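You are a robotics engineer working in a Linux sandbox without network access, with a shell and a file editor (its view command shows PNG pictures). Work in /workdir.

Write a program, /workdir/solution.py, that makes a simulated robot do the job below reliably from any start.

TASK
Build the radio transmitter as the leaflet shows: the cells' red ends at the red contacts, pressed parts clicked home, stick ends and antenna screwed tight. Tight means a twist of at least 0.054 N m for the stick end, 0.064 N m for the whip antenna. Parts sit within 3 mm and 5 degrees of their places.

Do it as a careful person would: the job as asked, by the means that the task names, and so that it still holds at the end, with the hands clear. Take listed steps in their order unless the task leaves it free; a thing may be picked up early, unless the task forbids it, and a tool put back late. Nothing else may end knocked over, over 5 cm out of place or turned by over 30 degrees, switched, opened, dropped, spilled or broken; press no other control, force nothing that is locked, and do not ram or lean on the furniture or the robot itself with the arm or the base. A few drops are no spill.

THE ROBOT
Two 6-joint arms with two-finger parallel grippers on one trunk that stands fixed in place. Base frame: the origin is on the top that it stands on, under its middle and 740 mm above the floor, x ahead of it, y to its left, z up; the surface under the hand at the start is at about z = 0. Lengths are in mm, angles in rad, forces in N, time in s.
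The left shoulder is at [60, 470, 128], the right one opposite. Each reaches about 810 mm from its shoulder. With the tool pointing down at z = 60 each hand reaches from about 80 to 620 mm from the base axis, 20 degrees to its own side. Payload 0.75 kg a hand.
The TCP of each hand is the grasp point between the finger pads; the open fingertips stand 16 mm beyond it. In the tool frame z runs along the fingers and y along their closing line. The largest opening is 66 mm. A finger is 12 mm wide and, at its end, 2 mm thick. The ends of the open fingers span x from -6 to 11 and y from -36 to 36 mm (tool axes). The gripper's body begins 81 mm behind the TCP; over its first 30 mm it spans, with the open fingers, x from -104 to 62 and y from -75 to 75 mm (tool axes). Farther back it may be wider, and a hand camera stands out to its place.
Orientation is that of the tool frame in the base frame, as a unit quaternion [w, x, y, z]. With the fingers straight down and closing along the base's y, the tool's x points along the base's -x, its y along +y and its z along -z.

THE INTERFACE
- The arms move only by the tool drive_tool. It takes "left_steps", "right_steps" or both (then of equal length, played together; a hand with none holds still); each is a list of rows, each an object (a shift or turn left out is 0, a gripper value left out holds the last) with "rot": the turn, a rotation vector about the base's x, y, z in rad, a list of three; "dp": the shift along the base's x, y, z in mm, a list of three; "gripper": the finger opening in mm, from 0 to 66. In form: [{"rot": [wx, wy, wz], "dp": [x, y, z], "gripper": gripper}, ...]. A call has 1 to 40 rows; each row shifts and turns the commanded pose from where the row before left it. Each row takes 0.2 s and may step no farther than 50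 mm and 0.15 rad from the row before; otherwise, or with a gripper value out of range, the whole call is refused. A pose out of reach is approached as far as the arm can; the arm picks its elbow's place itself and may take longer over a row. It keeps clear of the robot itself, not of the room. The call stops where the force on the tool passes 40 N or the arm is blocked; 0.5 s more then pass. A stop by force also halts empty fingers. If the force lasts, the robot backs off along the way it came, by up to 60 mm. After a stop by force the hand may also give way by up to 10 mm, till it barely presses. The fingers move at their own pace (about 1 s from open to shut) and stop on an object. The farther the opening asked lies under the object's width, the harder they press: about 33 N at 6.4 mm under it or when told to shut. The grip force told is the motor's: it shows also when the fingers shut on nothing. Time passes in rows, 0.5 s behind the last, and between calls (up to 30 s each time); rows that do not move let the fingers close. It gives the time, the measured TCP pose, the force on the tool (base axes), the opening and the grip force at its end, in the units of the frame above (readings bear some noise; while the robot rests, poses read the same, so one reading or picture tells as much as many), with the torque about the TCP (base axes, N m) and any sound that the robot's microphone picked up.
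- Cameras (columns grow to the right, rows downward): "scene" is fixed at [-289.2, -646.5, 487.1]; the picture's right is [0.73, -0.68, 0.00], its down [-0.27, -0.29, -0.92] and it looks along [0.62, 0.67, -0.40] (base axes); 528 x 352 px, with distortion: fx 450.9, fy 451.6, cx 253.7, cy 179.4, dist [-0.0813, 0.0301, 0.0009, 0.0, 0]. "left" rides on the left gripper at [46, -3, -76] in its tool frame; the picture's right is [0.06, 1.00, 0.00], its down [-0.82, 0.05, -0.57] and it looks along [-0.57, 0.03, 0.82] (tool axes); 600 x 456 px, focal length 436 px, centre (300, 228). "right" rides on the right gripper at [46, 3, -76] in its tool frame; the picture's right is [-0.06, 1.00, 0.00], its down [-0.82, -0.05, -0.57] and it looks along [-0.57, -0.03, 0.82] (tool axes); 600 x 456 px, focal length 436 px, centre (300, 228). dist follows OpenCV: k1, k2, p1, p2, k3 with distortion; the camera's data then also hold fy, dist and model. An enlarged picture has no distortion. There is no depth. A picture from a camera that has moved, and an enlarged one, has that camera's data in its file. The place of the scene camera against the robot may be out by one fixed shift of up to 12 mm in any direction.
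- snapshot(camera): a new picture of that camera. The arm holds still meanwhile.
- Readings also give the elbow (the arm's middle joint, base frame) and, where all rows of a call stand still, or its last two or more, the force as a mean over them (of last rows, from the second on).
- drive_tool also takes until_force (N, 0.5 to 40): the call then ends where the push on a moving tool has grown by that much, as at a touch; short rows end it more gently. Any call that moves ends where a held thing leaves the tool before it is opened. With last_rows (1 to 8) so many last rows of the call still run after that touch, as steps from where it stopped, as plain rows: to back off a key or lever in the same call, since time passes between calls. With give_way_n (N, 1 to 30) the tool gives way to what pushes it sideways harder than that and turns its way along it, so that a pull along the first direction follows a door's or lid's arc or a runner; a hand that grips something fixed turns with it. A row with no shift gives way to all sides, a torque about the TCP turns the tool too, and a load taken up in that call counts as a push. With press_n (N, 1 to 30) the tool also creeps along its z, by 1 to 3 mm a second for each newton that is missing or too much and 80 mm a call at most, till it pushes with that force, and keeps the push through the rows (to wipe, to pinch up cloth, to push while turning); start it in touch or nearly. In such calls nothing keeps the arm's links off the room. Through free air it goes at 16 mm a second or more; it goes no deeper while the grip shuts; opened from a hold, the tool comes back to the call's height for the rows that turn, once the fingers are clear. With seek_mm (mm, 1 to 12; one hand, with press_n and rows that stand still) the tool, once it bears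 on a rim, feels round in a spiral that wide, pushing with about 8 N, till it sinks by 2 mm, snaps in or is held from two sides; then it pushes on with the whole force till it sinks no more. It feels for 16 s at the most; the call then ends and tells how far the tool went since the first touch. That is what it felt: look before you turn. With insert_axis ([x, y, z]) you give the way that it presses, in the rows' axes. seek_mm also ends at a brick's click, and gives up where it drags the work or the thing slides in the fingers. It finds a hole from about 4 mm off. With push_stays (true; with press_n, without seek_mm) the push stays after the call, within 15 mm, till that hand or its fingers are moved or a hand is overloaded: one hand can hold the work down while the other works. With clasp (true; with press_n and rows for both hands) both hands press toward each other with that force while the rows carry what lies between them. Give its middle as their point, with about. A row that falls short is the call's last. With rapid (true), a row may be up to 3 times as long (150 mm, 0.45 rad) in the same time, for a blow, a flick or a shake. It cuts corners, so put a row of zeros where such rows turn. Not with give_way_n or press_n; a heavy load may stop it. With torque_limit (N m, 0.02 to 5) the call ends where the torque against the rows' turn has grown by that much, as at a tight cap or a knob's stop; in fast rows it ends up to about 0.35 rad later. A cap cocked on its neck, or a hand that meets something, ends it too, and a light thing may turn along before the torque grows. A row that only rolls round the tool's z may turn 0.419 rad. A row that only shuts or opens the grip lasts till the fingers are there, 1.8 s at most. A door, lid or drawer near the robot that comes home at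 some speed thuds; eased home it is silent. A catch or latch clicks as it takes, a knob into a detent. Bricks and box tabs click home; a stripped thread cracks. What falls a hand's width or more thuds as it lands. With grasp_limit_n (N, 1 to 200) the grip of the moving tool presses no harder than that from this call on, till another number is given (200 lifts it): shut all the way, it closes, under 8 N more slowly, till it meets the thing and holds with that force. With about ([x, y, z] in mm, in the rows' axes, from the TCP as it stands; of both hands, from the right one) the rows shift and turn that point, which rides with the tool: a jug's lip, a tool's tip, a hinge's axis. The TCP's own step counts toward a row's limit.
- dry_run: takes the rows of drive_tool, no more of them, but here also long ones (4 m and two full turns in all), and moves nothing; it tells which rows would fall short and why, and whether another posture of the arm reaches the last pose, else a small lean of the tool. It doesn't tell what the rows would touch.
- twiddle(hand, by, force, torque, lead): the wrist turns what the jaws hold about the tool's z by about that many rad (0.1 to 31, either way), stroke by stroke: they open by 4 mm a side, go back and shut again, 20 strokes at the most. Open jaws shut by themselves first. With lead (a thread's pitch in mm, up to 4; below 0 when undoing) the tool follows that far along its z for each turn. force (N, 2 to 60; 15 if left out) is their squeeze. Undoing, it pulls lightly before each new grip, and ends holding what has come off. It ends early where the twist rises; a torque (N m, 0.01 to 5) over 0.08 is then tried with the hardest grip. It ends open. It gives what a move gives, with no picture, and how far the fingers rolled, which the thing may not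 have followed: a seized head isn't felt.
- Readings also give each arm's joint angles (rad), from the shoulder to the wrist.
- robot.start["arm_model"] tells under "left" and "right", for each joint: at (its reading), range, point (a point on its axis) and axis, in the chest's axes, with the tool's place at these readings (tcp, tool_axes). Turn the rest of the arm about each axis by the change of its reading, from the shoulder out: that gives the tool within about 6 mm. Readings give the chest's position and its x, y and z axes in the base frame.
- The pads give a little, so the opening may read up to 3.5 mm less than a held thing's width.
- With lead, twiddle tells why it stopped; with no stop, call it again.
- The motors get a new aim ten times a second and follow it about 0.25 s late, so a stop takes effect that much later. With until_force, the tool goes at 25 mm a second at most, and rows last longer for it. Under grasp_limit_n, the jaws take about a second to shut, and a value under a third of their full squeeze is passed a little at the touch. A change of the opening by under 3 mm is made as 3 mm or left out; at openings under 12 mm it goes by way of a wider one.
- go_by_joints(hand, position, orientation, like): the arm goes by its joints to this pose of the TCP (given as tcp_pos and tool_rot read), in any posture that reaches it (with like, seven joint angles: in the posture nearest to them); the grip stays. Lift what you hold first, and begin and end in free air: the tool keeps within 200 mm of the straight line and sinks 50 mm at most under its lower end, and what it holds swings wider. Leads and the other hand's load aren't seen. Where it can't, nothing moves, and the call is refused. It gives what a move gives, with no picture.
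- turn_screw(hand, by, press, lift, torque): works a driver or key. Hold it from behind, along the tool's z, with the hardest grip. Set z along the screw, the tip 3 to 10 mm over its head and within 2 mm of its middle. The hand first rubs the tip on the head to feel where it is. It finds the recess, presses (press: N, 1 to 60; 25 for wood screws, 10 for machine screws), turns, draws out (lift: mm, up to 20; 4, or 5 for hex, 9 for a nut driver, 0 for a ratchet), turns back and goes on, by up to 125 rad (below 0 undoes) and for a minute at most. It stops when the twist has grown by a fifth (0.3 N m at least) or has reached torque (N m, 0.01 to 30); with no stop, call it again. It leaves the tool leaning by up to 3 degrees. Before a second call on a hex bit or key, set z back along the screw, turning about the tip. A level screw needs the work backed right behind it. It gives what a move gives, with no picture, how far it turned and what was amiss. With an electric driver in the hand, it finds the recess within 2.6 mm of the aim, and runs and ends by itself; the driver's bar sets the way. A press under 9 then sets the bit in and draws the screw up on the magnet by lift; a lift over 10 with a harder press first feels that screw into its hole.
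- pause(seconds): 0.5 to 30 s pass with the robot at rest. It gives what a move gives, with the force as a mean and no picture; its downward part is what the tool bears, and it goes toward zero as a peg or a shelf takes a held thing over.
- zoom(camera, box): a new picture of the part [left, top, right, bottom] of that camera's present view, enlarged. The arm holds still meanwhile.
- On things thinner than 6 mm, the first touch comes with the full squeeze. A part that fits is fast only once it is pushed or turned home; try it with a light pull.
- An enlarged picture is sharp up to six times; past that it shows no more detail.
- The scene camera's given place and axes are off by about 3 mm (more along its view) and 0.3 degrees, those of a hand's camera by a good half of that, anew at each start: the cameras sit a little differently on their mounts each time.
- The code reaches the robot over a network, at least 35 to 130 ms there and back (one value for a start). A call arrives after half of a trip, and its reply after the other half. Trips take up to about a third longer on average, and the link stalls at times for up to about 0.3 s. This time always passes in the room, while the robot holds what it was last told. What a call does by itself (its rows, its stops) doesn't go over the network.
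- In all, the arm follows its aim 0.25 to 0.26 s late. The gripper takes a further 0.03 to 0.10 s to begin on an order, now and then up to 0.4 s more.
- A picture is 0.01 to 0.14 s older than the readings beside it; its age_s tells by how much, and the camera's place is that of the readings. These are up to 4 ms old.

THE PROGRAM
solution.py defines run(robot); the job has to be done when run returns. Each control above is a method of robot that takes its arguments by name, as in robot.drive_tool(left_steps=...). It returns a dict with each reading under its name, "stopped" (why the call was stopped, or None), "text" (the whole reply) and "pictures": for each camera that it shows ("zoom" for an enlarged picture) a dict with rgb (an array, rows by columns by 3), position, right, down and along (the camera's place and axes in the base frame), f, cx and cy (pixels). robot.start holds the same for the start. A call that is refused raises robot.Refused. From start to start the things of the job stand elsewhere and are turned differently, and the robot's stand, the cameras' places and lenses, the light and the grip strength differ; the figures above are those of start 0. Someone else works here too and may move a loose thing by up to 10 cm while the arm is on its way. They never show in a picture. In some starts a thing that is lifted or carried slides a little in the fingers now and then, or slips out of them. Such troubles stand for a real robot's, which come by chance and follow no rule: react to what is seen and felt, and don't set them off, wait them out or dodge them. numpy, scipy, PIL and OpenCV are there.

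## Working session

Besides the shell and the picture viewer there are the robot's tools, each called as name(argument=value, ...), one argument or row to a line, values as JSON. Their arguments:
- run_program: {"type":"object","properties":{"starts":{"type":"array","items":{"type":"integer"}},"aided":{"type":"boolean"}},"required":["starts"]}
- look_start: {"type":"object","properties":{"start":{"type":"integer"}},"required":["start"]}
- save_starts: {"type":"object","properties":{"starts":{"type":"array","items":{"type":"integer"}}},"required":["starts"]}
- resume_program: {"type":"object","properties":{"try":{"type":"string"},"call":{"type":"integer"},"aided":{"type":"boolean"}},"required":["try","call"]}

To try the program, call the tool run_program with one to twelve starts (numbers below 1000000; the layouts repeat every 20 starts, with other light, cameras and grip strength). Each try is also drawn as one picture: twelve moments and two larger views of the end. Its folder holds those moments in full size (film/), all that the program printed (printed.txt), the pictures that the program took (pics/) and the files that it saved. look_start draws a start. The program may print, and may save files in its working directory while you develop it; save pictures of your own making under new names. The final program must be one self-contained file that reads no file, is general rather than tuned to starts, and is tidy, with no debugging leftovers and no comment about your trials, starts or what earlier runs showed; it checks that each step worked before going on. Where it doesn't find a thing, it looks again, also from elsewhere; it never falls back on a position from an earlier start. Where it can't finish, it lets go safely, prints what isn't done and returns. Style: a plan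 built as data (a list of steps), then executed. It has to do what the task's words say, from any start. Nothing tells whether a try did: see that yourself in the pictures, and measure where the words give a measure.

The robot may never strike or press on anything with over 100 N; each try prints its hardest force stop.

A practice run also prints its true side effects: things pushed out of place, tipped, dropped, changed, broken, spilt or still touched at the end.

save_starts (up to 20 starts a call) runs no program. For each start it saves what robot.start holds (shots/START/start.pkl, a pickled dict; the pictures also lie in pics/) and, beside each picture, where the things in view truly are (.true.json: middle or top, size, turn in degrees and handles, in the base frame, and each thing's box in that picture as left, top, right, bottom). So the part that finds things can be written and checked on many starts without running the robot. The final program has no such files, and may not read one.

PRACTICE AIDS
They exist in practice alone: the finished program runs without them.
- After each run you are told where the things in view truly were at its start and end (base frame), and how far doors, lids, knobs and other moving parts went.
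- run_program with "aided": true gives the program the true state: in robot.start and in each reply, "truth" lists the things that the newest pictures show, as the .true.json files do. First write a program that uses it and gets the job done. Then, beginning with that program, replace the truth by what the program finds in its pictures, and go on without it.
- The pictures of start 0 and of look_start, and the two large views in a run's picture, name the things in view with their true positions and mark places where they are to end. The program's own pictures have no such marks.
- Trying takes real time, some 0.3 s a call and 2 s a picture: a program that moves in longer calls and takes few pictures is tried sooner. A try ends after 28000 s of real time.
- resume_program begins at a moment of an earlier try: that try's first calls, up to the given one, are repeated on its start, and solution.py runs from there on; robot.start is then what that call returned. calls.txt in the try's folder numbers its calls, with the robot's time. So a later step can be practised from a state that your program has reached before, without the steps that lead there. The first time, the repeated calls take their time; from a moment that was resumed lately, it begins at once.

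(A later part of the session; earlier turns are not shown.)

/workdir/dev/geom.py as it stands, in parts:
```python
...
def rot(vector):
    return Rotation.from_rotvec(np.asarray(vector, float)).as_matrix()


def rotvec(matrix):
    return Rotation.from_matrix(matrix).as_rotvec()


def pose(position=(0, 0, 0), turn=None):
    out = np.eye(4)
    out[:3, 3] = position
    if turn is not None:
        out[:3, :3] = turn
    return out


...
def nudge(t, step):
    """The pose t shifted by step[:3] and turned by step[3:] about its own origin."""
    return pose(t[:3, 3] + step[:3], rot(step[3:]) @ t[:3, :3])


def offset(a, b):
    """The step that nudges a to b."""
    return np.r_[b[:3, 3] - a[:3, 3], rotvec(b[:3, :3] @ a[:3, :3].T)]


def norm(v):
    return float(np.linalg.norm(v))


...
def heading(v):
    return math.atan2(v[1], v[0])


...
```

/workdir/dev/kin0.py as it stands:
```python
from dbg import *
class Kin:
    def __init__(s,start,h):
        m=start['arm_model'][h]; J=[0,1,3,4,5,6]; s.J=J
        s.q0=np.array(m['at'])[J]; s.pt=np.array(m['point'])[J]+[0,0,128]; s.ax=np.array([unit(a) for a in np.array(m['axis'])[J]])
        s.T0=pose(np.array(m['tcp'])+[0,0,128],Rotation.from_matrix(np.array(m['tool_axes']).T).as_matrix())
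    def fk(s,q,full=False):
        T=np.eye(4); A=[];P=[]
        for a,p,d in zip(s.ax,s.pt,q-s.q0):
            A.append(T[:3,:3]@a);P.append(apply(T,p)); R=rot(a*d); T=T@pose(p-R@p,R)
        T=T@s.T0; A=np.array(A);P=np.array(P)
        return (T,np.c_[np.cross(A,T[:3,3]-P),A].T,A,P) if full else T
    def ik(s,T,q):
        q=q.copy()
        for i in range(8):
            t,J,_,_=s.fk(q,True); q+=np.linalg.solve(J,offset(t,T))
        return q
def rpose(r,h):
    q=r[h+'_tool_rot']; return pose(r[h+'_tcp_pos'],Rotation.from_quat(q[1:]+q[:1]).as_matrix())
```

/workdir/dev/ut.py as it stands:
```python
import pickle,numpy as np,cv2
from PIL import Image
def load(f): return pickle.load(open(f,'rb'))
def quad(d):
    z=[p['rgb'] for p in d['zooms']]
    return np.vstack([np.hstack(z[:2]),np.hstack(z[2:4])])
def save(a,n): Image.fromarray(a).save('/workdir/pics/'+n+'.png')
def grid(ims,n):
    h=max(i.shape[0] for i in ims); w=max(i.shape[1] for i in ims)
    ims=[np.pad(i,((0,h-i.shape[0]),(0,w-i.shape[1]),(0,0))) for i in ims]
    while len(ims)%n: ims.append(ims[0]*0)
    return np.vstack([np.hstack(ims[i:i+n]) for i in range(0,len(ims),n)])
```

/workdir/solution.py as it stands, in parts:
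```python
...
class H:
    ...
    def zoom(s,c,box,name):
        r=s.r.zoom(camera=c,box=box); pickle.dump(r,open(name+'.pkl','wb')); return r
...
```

```bash
cd /workdir/dev; cat > k2.py <<'E'
from kin0 import *
np.set_printoptions(precision=2,suppress=True,linewidth=200)
D=load('k1.pkl')
MASS=[(1,2,.5,0.8),(2,3,.6,0.9),(4,6,.4,0.9)]
def grav(K,q):
    T,J,A,P=K.fk(q,True); pts=[P[1],P[2],P[4],T[:3,3]]; tau=np.zeros(6)
    for c,m,n in [((pts[0]+pts[1])/2*1,0.8,2),(pts[1]*.45+pts[2]*.55,0.9,3),(pts[2]*.55+pts[3]*.45,0.9,6)]:
        tau[:n]+=np.einsum('ij,ij->i',np.cross(c-P[:n],[0,0,-9.81*m/1000]),A[:n])
    return tau
if __name__=='__main__':
  for run in sorted({k[0] for k in D}):
    st,Tc,_=D[run,'left']; data={}
    for h in('left','right'):
        K=Kin(st,h); rows=[]
        for f,r,F,cp,_ in D[run,h][2]:
            q=np.array(r[h+'_joint angles'])[K.J]; Tr=rpose(r,h); q=K.ik(Tr,q)
            rows.append((q,inv(Tr)@cp,F,grav(K,q),np.array(r[h+'_joint angles'])[K.J]))
        mount=rows[0][1].copy(); mount=nudge(mount,np.mean([offset(mount,r[1]) for r in rows],0))
        print(run,h,'ik-q',np.degrees(np.std([r[0]-r[4] for r in rows],0)),'mount sd',np.std([offset(mount,r[1]) for r in rows],0)*[1,1,1,57,57,57])
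        data[h]=(K,rows,mount)
    for mode in('off','off+sag'):
      def res(x,show=False):
        T=nudge(Tc,np.r_[x[0],x[1],0,0,0,x[2]/57.3]); o=[x[:3]/.3]
        for i,h in enumerate(data):
            K,rows,mount=data[h]; p=x[3+18*i:21+18*i]; m=nudge(mount,p[12:]*[1,1,1,1/57.3,1/57.3,1/57.3]); E=[]
            for q,_,F,g,_ in rows[:22]:
                Tt=K.fk(q+np.radians(p[:6]+(p[6:12]*g if 'sag' in mode else 0))); e=offset(Tt,T@inv(F.at)@inv(m)); E.append(e*[1,1,1,57.3,57.3,57.3])
            E=np.array(E); o+=[(E/[1,1,1,.3,.3,.3]).ravel(),p[:6]/3,p[6:12]/1,p[12:]/[1,1,1,.15,.15,.15]]
            if show:
                print(' ',mode,h,'off',p[:6],'sag',p[6:12] if 'sag' in mode else '','mnt',p[12:],'rms',E.std(0))
                if 'sag' in mode:
                    dq=np.array([K.ik(T@inv(F.at)@inv(m),q)-q for q,_,F,g,_ in rows]); dq=np.degrees(dq)
                    pickle.dump((dq,np.array([r[3] for r in rows]),np.array([r[0] for r in rows])),open(f'dq_{run}_{h}.pkl','wb'))
        return np.concatenate(o)
      s=least_squares(res,np.zeros(39)); res(s.x,True)
E
time python3 k2.py
```

```text
006_start0 left ik-q [0.04 0.05 0.09 0.05 0.07 0.06] mount sd [0.34 0.32 0.15 0.07 0.07 0.04]
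006_start0 right ik-q [0.04 0.06 0.09 0.05 0.09 0.06] mount sd [0.21 0.22 0.17 0.05 0.07 0.04]
  off left off [ 1.05  0.8  -0.81 -3.67  0.74  1.15] sag  mnt [-1.52  0.94  0.32 -0.08  0.11 -0.02] rms [0.93 0.43 0.3  0.1  0.24 0.07]
  off right off [ 0.24 -0.92  1.68  1.86 -3.27 -1.21] sag  mnt [ 0.16  0.62  0.59  0.02 -0.32 -0.01] rms [0.52 1.01 0.65 0.14 0.12 0.06]
  off+sag left off [ 1.06  0.97 -0.78 -3.66  0.72  1.15] sag [ 0.   -0.02 -0.01 -0.18 -0.08  0.  ] mnt [-1.54  0.94  0.15 -0.08  0.1  -0.02] rms [0.91 0.44 0.25 0.1  0.25 0.07]
  off+sag right off [ 0.24 -1.78  0.56  1.86 -3.29 -1.21] sag [-0.    0.09  0.29  0.39 -0.43  0.  ] mnt [ 0.14  0.61  0.89  0.01 -0.29 -0.01] rms [0.48 1.02 0.29 0.18 0.13 0.07]
006_start1 left ik-q [0.04 0.05 0.08 0.05 0.07 0.06] mount sd [0.25 0.28 0.13 0.05 0.05 0.04]
006_start1 right ik-q [0.03 0.05 0.08 0.05 0.08 0.07] mount sd [0.18 0.21 0.19 0.05 0.05 0.04]
  off left off [ 1.48  0.3  -0.02 -1.59 -2.39  2.08] sag  mnt [ 0.84 -0.25 -0.23  0.07  0.02 -0.  ] rms [0.39 0.29 0.37 0.16 0.13 0.05]
  off right off [-0.73  0.21  0.15  0.81  1.23  1.41] sag  mnt [-2.56 -0.02  1.25 -0.21 -0.1   0.  ] rms [0.66 0.38 0.45 0.12 0.21 0.05]
  off+sag left off [ 1.48  0.08 -0.12 -1.59 -2.38  2.08] sag [-0.    0.02  0.03  0.08  0.12  0.  ] mnt [ 0.85 -0.25 -0.12  0.07  0.03 -0.  ] rms [0.39 0.3  0.36 0.16 0.13 0.05]
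  off+sag right off [-0.73  0.43 -0.5   0.8   1.19  1.41] sag [ 0.   -0.02  0.16 -0.28 -0.19 -0.  ] mnt [-2.57 -0.01  0.99 -0.22 -0.12  0.  ] rms [0.65 0.36 0.41 0.12 0.21 0.05]
006_start8 left ik-q [0.04 0.05 0.07 0.05 0.08 0.07] mount sd [0.19 0.2  0.14 0.08 0.08 0.06]
006_start8 right ik-q [0.04 0.06 0.08 0.05 0.08 0.05] mount sd [0.2  0.13 0.16 0.08 0.09 0.05]
  off left off [ 0.69 -0.43  0.26  0.33 -1.59  6.82] sag  mnt [ 1.68  1.1   0.51  0.02 -0.36 -0.04] rms [0.83 0.45 0.67 0.15 0.32 0.06]
  off right off [-1.48  0.08 -0.    2.17  1.54 -2.13] sag  mnt [-0.09 -0.26  0.21  0.15 -0.18 -0.  ] rms [0.39 0.46 0.49 0.13 0.18 0.07]
  off+sag left off [ 0.69 -1.06 -1.13  0.29 -1.53  6.84] sag [-0.    0.07  0.34  0.92  0.14  0.  ] mnt [ 1.81  1.07  1.09  0.02 -0.27 -0.04] rms [0.82 0.49 0.48 0.16 0.3  0.06]
  off+sag right off [-1.47  0.42  0.02  2.15  1.52 -2.13] sag [-0.   -0.03 -0.01 -0.41 -0.12 -0.  ] mnt [-0.1  -0.25 -0.06  0.15 -0.2  -0.  ] rms [0.37 0.47 0.43 0.13 0.18 0.07]
real	0m10.697s
user	0m14.167s
sys	0m0.093s
```

```bash
cd /workdir/dev; cat > k3.py <<'E'
from kin0 import *
from k2 import grav
np.set_printoptions(precision=2,suppress=True,linewidth=200)
D=load('k1.pkl')
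for run,h in [('006_start0','left'),('006_start0','right')]:
    dq,g,q=load(f'dq_{run}_{h}.pkl'); dq-=np.median(dq,0)
    print(run,h); 
    for j in (3,4):
        o=np.argsort(g[:22,j]); print(' j',j,'tau',g[o,j],'\n     dq',dq[o,j])
    print(' sd',dq[:22].std(0),'sd small',dq[22:].std(0))
for (run,h),(st,Tc,L) in D.items():
    K=Kin(st,h); L=L[22:]
    T=[rpose(l[1],h) for l in L]; m=inv(T[0])@L[0][3]
    e=np.array([offset(t,inv(l[2].at)@inv(m)@np.eye(4)) for t,l in zip(T,L)])
    tr=np.array([(Tc@inv(l[2].at)@inv(m))[:3,3]-t[:3,3] for t,l in zip(T,L)])
    print(run,h,'true-read sd',tr.std(0),'range',np.ptp(tr,axis=0))
# tracking error per joint
for run,h in [('006_start0','left'),('006_start8','right')]:
    st,Tc,L=D[run,h]; K=Kin(st,h); L=L[22:]
    c=np.array([t for t in st['truth'] if 'case' in t['name']][0]['centre']); d=c-[60,470 if h=='left' else -470,0]; back=np.arctan2(-d[1],-d[0])
    R=rot([0,0,back-np.pi])@np.diag([-1.,1,-1]); p=c+R[:,0]*30; p[2]=95
    seq=[[0,0,0]]*2
    for a in np.eye(3): seq+=[list(a)]*4+[list(-a)]*4
    q00=None
    for l,dp in zip(L,seq):
        p=p+dp; qr=np.array(l[1][h+'_joint angles'])[K.J]; T,J,_,_=K.fk(qr,True)
        W=np.vstack([J[:3]/.08,np.eye(6)/.0003]); qr=qr+np.linalg.lstsq(W,np.r_[(np.array(l[1][h+'_tcp_pos'])-T[:3,3])/.08,np.zeros(6)],rcond=None)[0]
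        qc=K.ik(pose(p,R),qr); q00=qr if q00 is None else q00
        print(np.array(dp).astype(int),((qr-q00)*1e3).round(1),((qc-qr)*1e3).round(1))
E
python3 k3.py
```

```text
006_start0 left
 j 3 tau [-0.19 -0.16 -0.11 -0.1  -0.01 -0.   -0.   -0.   -0.   -0.   -0.   -0.   -0.    0.    0.    0.    0.08  0.21  0.23  0.24  0.3   0.36] 
     dq [ 0.08  0.17  0.01 -0.23 -0.27  0.05  0.19 -0.33  0.14  0.03  0.05 -0.22 -0.13  0.08  0.14 -0.25 -0.01  0.1  -0.09  0.06  0.03  0.66]
 j 4 tau [-0.18 -0.13 -0.12 -0.08 -0.06 -0.03 -0.03 -0.03 -0.03 -0.03 -0.03 -0.02 -0.02 -0.02 -0.01 -0.01 -0.01 -0.01 -0.   -0.    0.01  0.06] 
     dq [ 0.62  0.27  0.08  0.12 -0.16  0.52 -0.16 -0.05 -0.02 -0.05 -0.52 -0.32  0.22 -0.2  -0.06 -0.   -0.08 -0.11  0.4  -0.25 -0.31  0.19]
 sd [0.19 0.23 0.45 0.21 0.27 0.33] sd small [0.03 0.04 0.06 0.05 0.06 0.05]
006_start0 right
 j 3 tau [-0.42 -0.07 -0.02 -0.   -0.   -0.   -0.   -0.    0.    0.    0.    0.    0.    0.    0.    0.    0.    0.    0.    0.    0.1   0.11] 
     dq [ 0.34 -0.01  0.13  0.21  0.16  0.18  0.05  0.03  0.03  0.07 -0.21 -0.12 -0.04  0.05 -0.03 -0.    0.21  0.13 -0.03 -0.07 -0.2   0.43]
 j 4 tau [-0.13 -0.03 -0.03 -0.03 -0.03 -0.03 -0.03 -0.03 -0.03 -0.02 -0.02 -0.02 -0.01 -0.01 -0.01 -0.01 -0.01 -0.01 -0.01 -0.    0.01  0.08] 
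     dq [-0.34  0.07 -0.4  -0.1   0.18  0.05  0.11  0.27  0.31  0.21 -0.28 -0.26 -0.62  0.28 -1.02 -0.22 -0.4  -0.15 -0.33  0.02  0.42  0.33]
 sd [0.14 0.32 0.68 0.15 0.35 0.34] sd small [0.02 0.04 0.08 0.04 0.08 0.04]
006_start0 left true-read sd [0.14 0.09 0.11] range [0.55 0.36 0.37]
006_start0 right true-read sd [0.11 0.08 0.17] range [0.39 0.31 0.56]
006_start1 left true-read sd [0.09 0.11 0.07] range [0.39 0.41 0.31]
006_start1 right true-read sd [0.12 0.08 0.11] range [0.57 0.34 0.56]
006_start8 left true-read sd [0.11 0.1  0.09] range [0.37 0.37 0.4 ]
006_start8 right true-read sd [0.08 0.07 0.11] range [0.29 0.31 0.45]
[0 0 0] [0. 0. 0. 0. 0. 0.] [ 2.8 -8.9 -2.6 -2.3 -2.3 11.4]
[0 0 0] [-0.1 -0.3  1.2 -0.  -0.5 -0. ] [ 2.9 -8.7 -3.8 -2.2 -1.8 11.4]
[1 0 0] [ 0.  -0.2  1.4  0.  -0.3 -0. ] [ 0.9 -7.3 -6.3 -2.3 -1.1  9.4]
[1 0 0] [-0.2 -0.1  1.2 -0.1 -0.5 -0. ] [-0.9 -6.  -8.3 -2.2 -0.1  7.5]
[1 0 0] [ 0.2  0.   1.7 -3.9 -0.2  7. ] [ -3.3  -4.6 -11.1   1.6   0.5  -1.5]
[1 0 0] [ 0.   0.1  1.5 -4.  -0.4  7. ] [ -5.   -3.3 -13.2   1.7   1.6  -3.4]
[-1  0  0] [-0.3  0.6  0.5 -4.1  0.1  7. ] [-2.8 -5.2 -9.9  1.9  0.2 -1.5]
[-1  0  0] [-0.3  0.7  0.3 -4.1 -0.1  7. ] [-0.9 -6.7 -7.5  1.8 -0.5  0.5]
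[-1  0  0] [ 0.3  0.8  0.3 -3.9 -0.1  9. ] [ 0.6 -8.3 -5.2  1.6 -1.3  0.4]
[-1  0  0] [ 1.8  1.2  1.6 -4.1 -3.9 10. ] [  1.  -10.2  -4.2   1.8   1.6   1.4]
[0 1 0] [ 1.9  1.3  1.8 -4.1 -3.8 10. ] [  0.  -13.2   0.3   1.8  -0.3   0.4]
[0 1 0] [ 1.8  1.6  5.1 -4.1 -3.7 10. ] [ -0.9 -16.4   1.7   1.8  -2.   -0.5]
[0 1 0] [ 2.   1.4 13.6 -4.  -6.  10. ] [ -2.1 -19.1  -2.2   1.7  -1.5  -1.5]
[0 1 0] [ 1.4  0.9 17.2 -4.3 -7.3  9. ] [ -2.4 -21.5  -1.2   2.   -1.9  -1.5]
[ 0 -1  0] [ 1.3  0.7 19.3 -4.3 -9.1  9. ] [ -1.4 -18.4  -7.9   2.    1.6  -0.5]
[ 0 -1  0] [  1.4   0.4  19.7  -4.3 -10.7   9. ] [ -0.5 -15.2 -12.9   2.    4.9   0.5]
[ 0 -1  0] [ 1.5  0.5 19.  -4.2 -9.2  9. ] [  0.4 -12.4 -16.9   2.    5.2   1.4]
[ 0 -1  0] [ 1.2  0.5 13.7 -4.3 -9.4  9. ] [  1.6  -9.4 -16.3   2.1   7.1   2.4]
[0 0 1] [ 1.6  0.5 11.8 -4.2 -6.4  9. ] [  1.2 -10.5 -16.3   1.9   7.    2.4]
[0 0 1] [ 1.6 -0.2  8.8 -4.2 -4.1  9. ] [  1.3 -10.8 -15.2   1.9   7.6   2.4]
[0 0 1] [ 1.7  0.5  7.1 -4.1 -0.2  9. ] [  1.1 -12.4 -15.4   1.9   6.6   2.4]
[0 0 1] [ 1.8  0.2  7.4 -4.1  1.2  9. ] [  1.  -13.1 -17.6   1.8   8.1   2.4]
[ 0  0 -1] [ 1.9  0.3  6.7 -4.   2.6  9. ] [  0.9 -12.2 -15.    1.8   3.8   2.4]
[ 0  0 -1] [ 2.1  0.8  5.5 -3.9  3.  10. ] [  0.7 -11.7 -11.9   1.7   0.5   1.4]
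[ 0  0 -1] [ 2.1  0.3  5.7 -4.   0.4 10. ] [  0.7 -10.3 -10.2   1.7   0.2   1.4]
[ 0  0 -1] [ 2.1 -0.2  6.7 -4.  -2.2 10. ] [ 0.8 -8.8 -9.2  1.7 -0.1  1.4]
[0 0 0] [0. 0. 0. 0. 0. 0.] [  0.2  -7.  -11.5   0.1  -1.    1.2]
[0 0 0] [-0.1  0.  -0.  -0.1 -0.   0. ] [  0.3  -7.1 -11.4   0.1  -0.9   1.2]
[1 0 0] [-0.1  0.1 -0.2 -0.  -0.2  0. ] [ -1.6  -5.7 -13.8   0.1   0.2  -0.7]
[1 0 0] [-0.2  2.  -3.5 -0.1  0.4 -0. ] [ -3.3  -6.2 -12.9   0.2   0.6  -2.5]
[1 0 0] [-3.3  2.3 -3.7  0.3  0.1 -1. ] [ -2.   -5.  -15.2  -0.2   2.   -3.4]
[1 0 0] [-4.4  4.3 -6.5 -1.8  0.3 -3. ] [ -2.8  -5.5 -14.9   1.8   2.8  -3.2]
[-1  0  0] [-4.6  4.4 -6.7 -1.9  0.1 -3. ] [ -0.7  -7.1 -12.2   1.9   2.   -1.4]
[-1  0  0] [-4.6  4.4 -6.7 -1.9  0.1 -3. ] [ 1.1 -8.5 -9.7  1.9  1.   0.5]
[-1  0  0] [-3.2  4.4 -6.8 -1.7 -0.  -3. ] [  1.5 -10.   -7.1   1.7   0.1   2.3]
[-1  0  0] [-1.   4.6 -6.9 -1.6 -0.3 -1. ] [  1.2 -11.7  -4.5   1.7  -0.7   2.2]
[0 1 0] [-1.   5.1 -7.2 -1.6 -0.2 -1. ] [  1.9  -8.7 -10.2   1.7   1.6   2.9]
[0 1 0] [-0.   5.2 -7.3 -2.  -0.3  0. ] [  1.7  -5.3 -15.9   2.1   4.2   2.7]
[0 1 0] [  0.1   9.3 -13.2  -2.    0.5  -0. ] [  2.4  -5.9 -15.9   2.    5.8   3.5]
[0 1 0] [  0.6  10.6 -14.5  -1.8   1.8  -0. ] [  2.7  -3.7 -20.6   1.8   7.    4.3]
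[ 0 -1  0] [  0.5  11.2 -15.8  -1.8   2.1  -0. ] [  2.   -7.8 -13.3   1.9   4.2   3.5]
[ 0 -1  0] [  0.6  11.1 -15.7  -1.8   2.1  -0. ] [  1.1 -11.3  -7.5   1.8   1.7   2.7]
[ 0 -1  0] [  0.3  11.  -13.6  -1.9   0.3  -0. ] [  0.6 -14.6  -3.7   1.9   1.1   1.9]
[ 0 -1  0] [ 0.4 10.8 -8.4 -1.8 -1.4 -0. ] [ -0.3 -17.9  -3.    1.9   0.4   1.2]
[0 0 1] [ 0.6 10.9 -5.5 -1.8 -1.6 -0. ] [ -0.4 -18.7  -8.1   1.8   3.4   1.2]
[0 0 1] [ 0.6 10.9 -5.4 -1.8 -1.4 -0. ] [ -0.4 -19.4 -10.3   1.8   6.2   1.2]
[0 0 1] [ 0.6 10.7 -5.4 -1.8  0.6 -0. ] [ -0.4 -20.  -12.5   1.8   7.    1.2]
[0 0 1] [ 0.5 10.9 -5.8 -1.8  5.2 -0. ] [ -0.4 -20.9 -14.2   1.8   5.4   1.2]
[ 0  0 -1] [ 0.6 10.  -5.5 -1.8  4.9 -0. ] [ -0.4 -19.3 -12.4   1.8   2.7   1.2]
[ 0  0 -1] [ 0.7  9.9 -5.7 -1.7  4.8 -0. ] [ -0.5 -18.5 -10.1   1.8  -0.1   1.2]
[ 0  0 -1] [ 0.7  9.6 -5.7 -1.7  2.  -0. ] [ -0.5 -17.4  -7.9   1.8  -0.1   1.2]
[ 0  0 -1] [ 0.6  9.6 -5.7 -1.8 -0.1 -0. ] [ -0.4 -16.6  -5.7   1.8  -0.9   1.2]
```

```bash
cd /workdir/dev; cat > kin.py <<'E'
from geom import *

# ---------------------------------------------------------------- the arms' geometry

SHOULDER = {"left": np.array([60.0, 470.0, 128.0]), "right": np.array([60.0, -470.0, 128.0])}
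UPPER_ARM, FOREARM, HAND = np.array([60.0, 0.0, 300.0]), 300.0, 199.7
LIMITS = np.array([[-3.0, -1.7, 0.42, -3.0, 0.12, -3.0], [3.0, 1.17, 3.05, 3.0, 2.15, 3.0]])
TOOL = rot(Y * math.pi / 2)


def chain(side, q):
    """The tool's pose, and each joint's axis and a point on it."""
    turn, point = np.eye(3), SHOULDER[side]
    axes, points = [], []
    for axis, angle, link in zip((Z, Y, Y, X, Y, X), q - (0, 0, math.pi / 2, 0, 0, 0),
                                 (0 * X, UPPER_ARM, FOREARM * X, 0 * X, 0 * X, HAND * X)):
        axes.append(turn @ axis)
        points.append(point)
        i, j = (1, 2) if axis is X else (2, 0) if axis is Y else (0, 1)
        step = np.eye(3)
        step[i, i] = step[j, j] = math.cos(angle)
        step[j, i], step[i, j] = math.sin(angle), -math.sin(angle)
        turn = turn @ step
        point = point + turn @ link
    return pose(point, turn @ TOOL), np.array(axes), np.array(points)


def forward(side, q):
    return chain(side, q)[0]


def jacobian(side, q):
    tool, axes, points = chain(side, q)
    return np.c_[np.cross(axes, tool[:3, 3] - points), axes].T


def backward(side, tool):
    """Joint angles for a tool pose; beyond the reach the arm comes out straight."""
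    wrist = tool[:3, 3] - HAND * tool[:3, 2] - SHOULDER[side]
    waist, span, upper = heading(wrist), norm(wrist), norm(UPPER_ARM)
    crank = math.atan2(UPPER_ARM[0], UPPER_ARM[2])
    bend = math.acos(np.clip((span ** 2 - upper ** 2 - FOREARM ** 2) / (2 * upper * FOREARM), -1, 1))
    lift = math.atan2(norm(wrist[:2]), wrist[2]) - crank \
        - math.atan2(FOREARM * math.sin(bend), upper + FOREARM * math.cos(bend))
    m = (rot(Z * waist) @ rot(Y * (lift + bend + crank - math.pi / 2))).T @ tool[:3, :3] @ TOOL.T
    return np.array([waist, lift, bend + crank, math.atan2(m[1, 0], -m[2, 0]),
                     math.acos(np.clip(m[0, 0], -1, 1)), math.atan2(m[0, 1], m[0, 2])])


def grip_turn(azimuth, lean=0.0):
    """A tool pointing down, its camera toward azimuth; lean swings the fingertips to the camera's side."""
    return rot(Z * (azimuth - math.pi)) @ rot(Y * lean) @ np.diag([-1.0, 1.0, -1.0])
E
cat > mk.sh <<'E'
#!/bin/bash
# joins modules into solution.py
cd /workdir/dev; cat "$@" | grep -v -E '^from (geom|fit|kin|arm|shapes|find|hand|job|seek|work) import' > ../solution.py
E
chmod +x mk.sh
cat > e1.py <<'E'
import pickle
def run(robot):
    rng=np.random.default_rng(0); log=[]
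    def quat(T): return list(np.roll(Rotation.from_matrix(T[:3,:3]).as_quat(),1))
    aim={}
    def jump(h,T): aim[h]=T; return robot.go_by_joints(hand=h,position=list(T[:3,3]),orientation=quat(T))
    def drive(h,T,tail=2,step=30,**kw):
        d=offset(aim[h],T); n=int(max(2,np.ceil(norm(d[:3])/step),np.ceil(norm(d[3:])/.12))); aim[h]=T
        row={'dp':list(d[:3]/n),'rot':list(d[3:]/n),**kw}
        r=robot.drive_tool(**{h+'_steps':[row]*n+[{}]*tail}); return r
    for h,sg in(('left',1),('right',-1)): jump(h,pose((300,sg*300,220),grip_turn(math.pi)))
    for h,sg in(('left',1),('right',-1)):
        for i in range(45):
            T=pose((rng.uniform(170,380),sg*rng.uniform(-30,330),rng.uniform(105,200)),None); back=heading(SHOULDER[h]-T[:3,3])
            T[:3,:3]=grip_turn(back+rng.uniform(-1.5,1.5),rng.choice([0,0,rng.uniform(-.4,.5)]))
            q=backward(h,T)
            if np.any(q<LIMITS[0]) or np.any(q>LIMITS[1]): continue
            r=drive(h,T); r.pop('pictures',0); log.append((h,T,r))
        drive(h,pose((300,sg*300,220),grip_turn(math.pi)))
    pickle.dump(log,open('log.pkl','wb'))
    k=0
    drive('left',pose((260,110,150),grip_turn(math.pi/2+.5)))
    drive('right',pose((260,-150,120),grip_turn(-math.pi/2)))
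    drive('right',pose((260,-150,150),grip_turn(-math.pi/2,-.95)))
    for az,g in((math.pi/2+.001,66),(math.pi,66),(math.pi,20),(math.pi,0)):
        drive('left',pose((260,110,150),grip_turn(az)),gripper=g,tail=6); r=robot.pause(seconds=.5)
        pickle.dump((r,[robot.snapshot(camera=c)['pictures'][c] for c in('right','left')],robot.zoom(camera='right',box=[150,114,450,342])['pictures']['zoom']),open(f'g{k}.pkl','wb')); k+=1
    drive('right',pose((260,-250,200),grip_turn(-math.pi/2)))
    P=[]
    x,y=130,110
    for z in [100,50,30,20,15,10,5,0,-5,-10,-10,-15,-20,-20,0,10,20,30,60]:
        r=drive('left',pose((x,y,z),grip_turn(math.pi/2)),step=10); r.pop('pictures',0); P.append((z,r))
    pickle.dump(P,open('press.pkl','wb'))
E
./mk.sh geom.py kin.py e1.py; python3 -c "
from kin import *
import pickle
d=pickle.load(open('../shots/0/start.pkl','rb'))
for h,s in(('left',-1),('right',1)):
  m=d['arm_model'][h]; q=np.array(m['at'])[[0,1,3,4,5,6]]*[s,1,1,s,1,s]; T=forward(h,q); print(T[:3,3]-[0,0,128]-m['tcp'],np.abs(T[:3,:3].T-m['tool_axes']).max(),np.abs(backward(h,T)-q).max())
"
```

```text
[ 0.17837506 -0.37845    -0.20411577] 0.000805701492057373 7.771561172376096e-16
[0.152362   0.33509658 0.03148895] 0.0009486512988168606 2.220446049250313e-16
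```

run_program(
  starts=[0,8],
  aided=true,
)

```text
start 0: the program ran to its end; ended at 336 s after 135 calls; force stops 2, the hardest at 49 N; side effects: none; picture: runs/007_start0/film.png
truly, at the start (base frame, mm): transmitter case middle [273.0, 32.0, 22.0], turned 84.0 degrees; red gimbal middle [395.0, -198.0, 28.0], turned -90.0 degrees; blue gimbal middle [318.0, -327.0, 28.0], turned 140.0 degrees; face plate middle [303.0, 302.0, 19.0], turned -74.0 degrees; screen middle [181.0, 314.0, 12.0], turned -74.0 degrees; radio module middle [225.0, 193.0, 14.0], turned 120.0 degrees; stick end middle [325.0, -185.0, 16.0], turned -90.0 degrees; trim knob middle [238.0, -260.0, 13.0], turned 175.0 degrees; round cell middle [169.0, -178.0, 9.0], turned 76.0 degrees; stick end middle [341.0, -229.0, 12.0], turned -171.0 degrees; trim knob middle [433.0, -356.0, 13.0], turned -27.0 degrees; round cell middle [166.0, -311.0, 9.0], turned -83.0 degrees; whip antenna middle [395.0, -344.0, 40.0], turned -90.0 degrees; transmitter leaflet middle [562.0, -17.0, 133.0], turned -90.0 degrees; gimbal tray middle [325.0, -263.0, 8.0], turned -90.0 degrees; face plate tray middle [268.0, 292.0, 7.0], turned -74.0 degrees
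truly, at the end (base frame, mm): transmitter case middle [273.0, 32.0, 22.0], turned 84.0 degrees; red gimbal middle [395.0, -198.0, 28.0], turned -90.0 degrees; blue gimbal middle [318.0, -327.0, 28.0], turned 140.0 degrees; face plate middle [303.0, 302.0, 19.0], turned -74.0 degrees; screen middle [181.0, 314.0, 12.0], turned -74.0 degrees; radio module middle [225.0, 193.0, 14.0], turned 120.0 degrees; stick end middle [325.0, -185.0, 16.0], turned -90.0 degrees; trim knob middle [238.0, -260.0, 13.0], turned 175.0 degrees; round cell middle [169.0, -178.0, 9.0], turned 76.0 degrees; stick end middle [341.0, -229.0, 12.0], turned -171.0 degrees; trim knob middle [433.0, -356.0, 13.0], turned -27.0 degrees; round cell middle [166.0, -311.0, 9.0], turned -83.0 degrees; gimbal tray middle [325.0, -263.0, 8.0], turned -90.0 degrees; face plate tray middle [268.0, 292.0, 7.0], turned -74.0 degrees; transmitter leaflet middle [562.0, -17.0, 133.0], turned -90.0 degrees

start 8: the program ran to its end; ended at 326 s after 135 calls; force stops 2, the hardest at 49 N; side effects: none; picture: runs/007_start8/film.png
truly, at the start (base frame, mm): transmitter case middle [265.0, 18.0, 22.0], turned -73.0 degrees; red gimbal middle [370.0, -179.0, 28.0], turned -90.0 degrees; blue gimbal middle [377.0, -250.0, 28.0], turned -139.0 degrees; face plate middle [352.0, 331.0, 20.0], turned 161.0 degrees; screen middle [198.0, 319.0, 12.0], turned -115.0 degrees; radio module middle [217.0, 202.0, 14.0], turned 55.0 degrees; stick end middle [228.0, -118.0, 6.0], turned 97.0 degrees; trim knob middle [203.0, -157.0, 13.0], turned 13.0 degrees; round cell middle [227.0, -193.0, 19.0], turned -90.0 degrees; stick end middle [258.0, -231.0, 12.0], turned -120.0 degrees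; trim knob middle [270.0, -187.0, 13.0], turned 10.0 degrees; round cell middle [108.0, -267.0, 9.0], turned 90.0 degrees; whip antenna middle [370.0, -325.0, 40.0], turned -90.0 degrees; gimbal tray middle [300.0, -245.0, 8.0], turned -90.0 degrees; transmitter leaflet middle [549.0, -79.0, 133.0], turned -90.0 degrees; face plate tray middle [285.0, 278.0, 7.0], turned -98.0 degrees
truly, at the end (base frame, mm): transmitter case middle [265.0, 18.0, 22.0], turned -73.0 degrees; red gimbal middle [370.0, -179.0, 28.0], turned -90.0 degrees; blue gimbal middle [377.0, -250.0, 28.0], turned -139.0 degrees; face plate middle [352.0, 331.0, 20.0], turned 161.0 degrees; screen middle [198.0, 319.0, 12.0], turned -115.0 degrees; radio module middle [217.0, 202.0, 14.0], turned 55.0 degrees; stick end middle [228.0, -118.0, 6.0], turned 97.0 degrees; trim knob middle [203.0, -157.0, 13.0], turned 13.0 degrees; round cell middle [227.0, -193.0, 19.0], turned -90.0 degrees; stick end middle [258.0, -231.0, 12.0], turned -120.0 degrees; trim knob middle [270.0, -187.0, 13.0], turned 10.0 degrees; round cell middle [108.0, -267.0, 9.0], turned 90.0 degrees; whip antenna middle [370.0, -325.0, 40.0], turned -90.0 degrees; gimbal tray middle [300.0, -245.0, 8.0], turned -90.0 degrees; face plate tray middle [285.0, 278.0, 7.0], turned -98.0 degrees; transmitter leaflet middle [549.0, -79.0, 133.0], turned -90.0 degrees
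```

```bash
cd /workdir/dev; cat > k4.py <<'E'
from kin import *
from ut import *
np.set_printoptions(precision=2,suppress=True,linewidth=200)
def qread(r,h):
    s=1 if h=='right' else -1; q=np.array(r[h+'_joint angles'])[[0,1,3,4,5,6]]*[s,1,1,s,1,s]
    W=np.vstack([jacobian(h,q)[:3]/.08,np.eye(6)/.0004]); return q+np.linalg.lstsq(W,np.r_[(np.array(r[h+'_tcp_pos'])-forward(h,q)[:3,3])/.08,np.zeros(6)],rcond=None)[0]
def levers(h,q):
    T,A,P=chain(h,q); out=[]
    for v,n in((P[2]-P[1],2),(P[4]-P[2],3),(T[:3,2]*200,6),(T[:3,0]*200,6)):
        g=np.cross(v/1000,-Z)@A.T; g[n:]=0; out.append(g)
    return np.array(out)
if __name__=='__main__':
  for run in('007_start0','007_start8'):
    L=load(f'../runs/{run}/log.pkl')
    for h in('left','right'):
        E=[];TAU=[];G=[];SG=[];prev=None
        for hh,T,r in L:
            if hh!=h: continue
            q=qread(r,h); qc=backward(h,T)
            if prev is not None:
                d=offset(prev,T); sg=qc-backward(h,nudge(T,-d*.1))
                J=jacobian(h,q); J[:3]/=1000
                E.append(qc-q);TAU.append(J.T@np.r_[r[h+'_contact_force'],r[h+'_torque']]);G.append(levers(h,q));SG.append(np.clip(sg/.004,-1,1))
            prev=T
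        E,TAU,G,SG=map(np.array,(E,TAU,G,SG)); print(run,h,len(E))
        for j in range(6):
            A=np.c_[TAU[:,j],np.ones(len(E)),G[:,:,j]]; x=np.linalg.lstsq(A,E[:,j]*1e3,rcond=1e-4)[0]
            B=np.c_[SG[:,j],np.ones(len(E)),G[:,:,j]]; y=np.linalg.lstsq(B,E[:,j]*1e3,rcond=1e-4)[0]
            print(j,'by tau',x,(A@x-E[:,j]*1e3).std().round(2),'by sign',y,(B@y-E[:,j]*1e3).std().round(2))
  for z,r in load('../runs/007_start0/press.pkl'):
    print(z,r['left_tcp_pos'],r['left_contact_force'],r['left_torque'],np.degrees(rotvec(Rotation.from_quat(np.roll(r['left_tool_rot'],-1)).as_matrix()@grip_turn(math.pi/2).T)).round(1),r['stopped'])
  print([l for l in load('../runs/007_start0/press.pkl') if l[1]['stopped']][0][1]['text'][-700:])
  G=[load(f'../runs/007_start0/g{k}.pkl') for k in range(4)]
  save(grid([G[0][1][0]['rgb'],G[1][1][0]['rgb'],G[2][1][0]['rgb'],G[3][1][0]['rgb'],G[2][1][1]['rgb'],G[3][1][1]['rgb']],3),'a')
E
python3 k4.py
```

```text
007_start0 left 42
0 by tau [ 0.72 -2.19  0.    0.    0.    0.  ] 9.28 by sign [ 2.9  -1.97  0.    0.    0.    0.  ] 8.84
1 by tau [  12.81  162.67    6.74 -669.64   11.19  -52.09] 12.76 by sign [  13.6    88.25  -77.39 -371.04   60.57  -43.67] 10.57
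2 by tau [  -2.93 -217.68    0.    760.13  -41.49   29.66] 13.69 by sign [   3.95 -194.44   -0.    681.46  -57.51   32.19] 14.66
3 by tau [ -3.66   2.76  -0.     0.   -79.28 -20.59] 4.38 by sign [  2.55   2.51   0.     0.   -41.47 -22.68] 4.08
4 by tau [  0.7    2.17   0.     0.   -38.18  17.74] 11.08 by sign [ 2.16  1.42  0.    0.   -9.59 12.87] 10.97
5 by tau [ -43.63   17.91    0.      0.     -0.   2091.89] 24.24 by sign [   0.66   18.33    0.      0.     -0.   2027.66] 24.26
007_start0 right 44
0 by tau [-1.88  0.06  0.    0.    0.    0.  ] 3.97 by sign [1.53 0.26 0.   0.   0.   0.  ] 3.72
1 by tau [   0.14 -173.18   17.56  549.73   77.26    5.27] 10.53 by sign [ 12.01  -0.24 -42.28 -38.82 -39.67 -27.51] 5.91
2 by tau [  -2.26   76.74   -0.   -292.65   -9.62   29.36] 7.0 by sign [   5.74   49.44   -0.   -197.9    -4.8    30.56] 7.11
3 by tau [   5.67   -1.28    0.      0.   -124.8     6.7 ] 2.64 by sign [  1.91  -0.85   0.     0.   -65.36   7.07] 2.45
4 by tau [  0.72  -1.41   0.     0.   -36.72 -16.37] 5.68 by sign [  2.2   -1.89   0.     0.   -12.3  -19.84] 5.44
5 by tau [-102.59    1.49    0.      0.     -0.    804.74] 4.24 by sign [  3.52   0.08   0.     0.    -0.   346.83] 3.9
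007_start8 left 42
0 by tau [-2.78 -3.5   0.    0.    0.    0.  ] 9.25 by sign [ 2.51 -3.3   0.    0.    0.    0.  ] 8.96
1 by tau [   3.64  197.08   30.36 -775.51   22.41  -28.8 ] 13.53 by sign [  14.38   99.12  -81.57 -399.03   33.9   -27.26] 9.19
2 by tau [  -1.79 -175.87    0.    622.55  -31.69   43.8 ] 13.63 by sign [   4.81 -183.86    0.    648.49  -51.75   42.43] 13.4
3 by tau [ -2.04   2.77  -0.     0.   -56.69 -23.08] 4.63 by sign [  2.63   2.54   0.     0.   -12.92 -25.57] 4.31
4 by tau [ -0.87   1.54   0.     0.   -36.14  10.25] 11.18 by sign [ 2.1   0.46  0.    0.   -9.76  2.15] 11.11
5 by tau [ -35.88   20.28    0.      0.     -0.   2525.26] 26.76 by sign [   1.14   20.18    0.      0.     -0.   2461.29] 26.76
007_start8 right 44
0 by tau [-0.62 -0.58  0.    0.    0.    0.  ] 3.44 by sign [ 1.38 -0.42  0.    0.    0.    0.  ] 3.17
1 by tau [   8.41 -136.69   -9.33  426.66   76.55    6.3 ] 9.62 by sign [ 11.1  -31.64 -34.89  68.59  -8.55 -30.1 ] 5.73
2 by tau [  -2.98   81.6     0.   -314.19  -33.05   27.11] 4.34 by sign [   6.16   82.06   -0.   -314.48  -27.39   28.71] 5.39
3 by tau [  -2.84   -1.46    0.      0.   -116.61    8.19] 2.82 by sign [  2.63  -1.     0.     0.   -65.58   8.12] 2.32
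4 by tau [  1.72  -1.97  -0.     0.   -22.56 -20.27] 4.14 by sign [  2.46  -2.06   0.     0.     7.16 -21.2 ] 4.36
5 by tau [-14.9   -0.04   0.     0.    -0.   687.78] 4.11 by sign [  2.64  -0.63   0.     0.    -0.   244.62] 3.58
100 [143.1, 110.1, 90.7] [2.9, -8.0, -1.0] [0.18, 0.06, 0.01] [ 1.2  0.7 10.4] None
50 [142.7, 109.1, 50.2] [0.1, -1.2, 2.6] [0.21, 0.03, 0.01] [-0.   0.5 10.3] None
30 [142.6, 109.2, 29.6] [0.3, -0.7, 3.7] [0.2, 0.05, -0.01] [-0.   0.5 10.4] None
20 [142.9, 109.4, 19.8] [0.3, -0.5, 3.5] [0.19, 0.02, 0.02] [-0.2  0.5 10.4] None
15 [142.8, 109.3, 17.4] [0.3, 1.3, 14.2] [0.24, 0.06, 0.0] [-0.2  0.5 10.4] None
10 [142.8, 109.4, 17.3] [-2.3, 7.4, 26.9] [0.35, 0.05, 0.0] [-0.5  0.5 10.4] None
5 [143.2, 109.2, 17.7] [0.5, -1.6, 0.4] [0.06, 0.01, -0.01] [-0.7  0.2 10.2] stopped in row 4 (left hand): the force on the tool passed its limit at 46 N (the readings are from after the stop); the commanded pose is now the measured one
0 [143.5, 107.5, 17.4] [0.2, -0.5, 12.1] [0.36, 0.07, -0.04] [-1.1  0.2 10.2] None
-5 [143.5, 107.5, 17.3] [-1.0, 5.8, 22.4] [0.56, 0.14, -0.02] [-1.5  0.2 10.2] None
-10 [143.5, 107.6, 17.3] [-2.5, 11.2, 36.7] [0.83, 0.16, -0.02] [-1.5  0.1 10.1] None
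-10 [143.5, 107.6, 17.3] [-2.0, 10.6, 36.2] [0.79, 0.18, -0.03] [-1.5  0.1 10.1] None
-15 [143.5, 107.6, 17.5] [-0.1, -1.7, 4.1] [-0.01, 0.07, 0.04] [-1.5  0.1 10.1] stopped in row 2 (left hand): the force on the tool passed its limit at 49 N (the readings are from after the stop); the commanded pose is now the measured one
-20 [143.5, 107.6, 17.4] [-0.6, 4.0, 15.9] [0.47, 0.15, 0.01] [-1.7  0.1 10.1] None
-20 [143.5, 107.7, 17.4] [-0.7, 6.1, 17.1] [0.49, 0.17, 0.01] [-1.7  0.1 10.1] None
0 [142.6, 111.1, 23.2] [0.0, -0.6, -5.7] [-0.2, 0.0, 0.04] [-0.6  0.2 10.1] None
10 [142.7, 110.6, 34.4] [0.4, -1.2, -4.5] [-0.18, 0.03, 0.05] [-0.6  0.2 10.1] None
20 [142.6, 111.3, 45.4] [0.3, -0.2, -4.5] [-0.17, 0.01, 0.04] [-0.7  0.1 10.1] None
30 [142.8, 110.0, 54.7] [0.5, -0.5, -5.1] [-0.18, 0.04, 0.03] [-0.6  0.2 10.1] None
60 [143.1, 109.3, 84.2] [0.6, -1.9, -4.7] [-0.22, 0.04, 0.01] [-0.6  0.2 10.1] None
t_tcp_pos: [257.9, -253.8, 197.9]
right_tool_rot: [-0.007, -0.707, 0.707, 0.002]
right_contact_force: [0.0, -0.4, 0.0]
right_mean force: [-0.25, -1.87, -0.53]
right_torque: [0.11, -0.04, -0.01]
right_width: 66.0
right_finger_force: 0.0
right_joint angles: [0.826, -0.201, 0.0, 1.892, 0.005, 1.466, -0.747]
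right_elbow: [59.1, -470.9, 434.0]
left joints allow a turn about the tool's z of: [2.967, -2.967]
chest position: [0.2, -0.1, 127.9]
chest axes: [[1.0, 0.0, 0.0], [0.0, 1.0, 0.0], [0.0, 0.0, 1.0]]
stops so far: 1, the hardest at 46 N
stopped in row 4 (left hand): the force on the tool passed its limit at 46 N (the readings are from after the stop); the commanded pose is now the measured one
```

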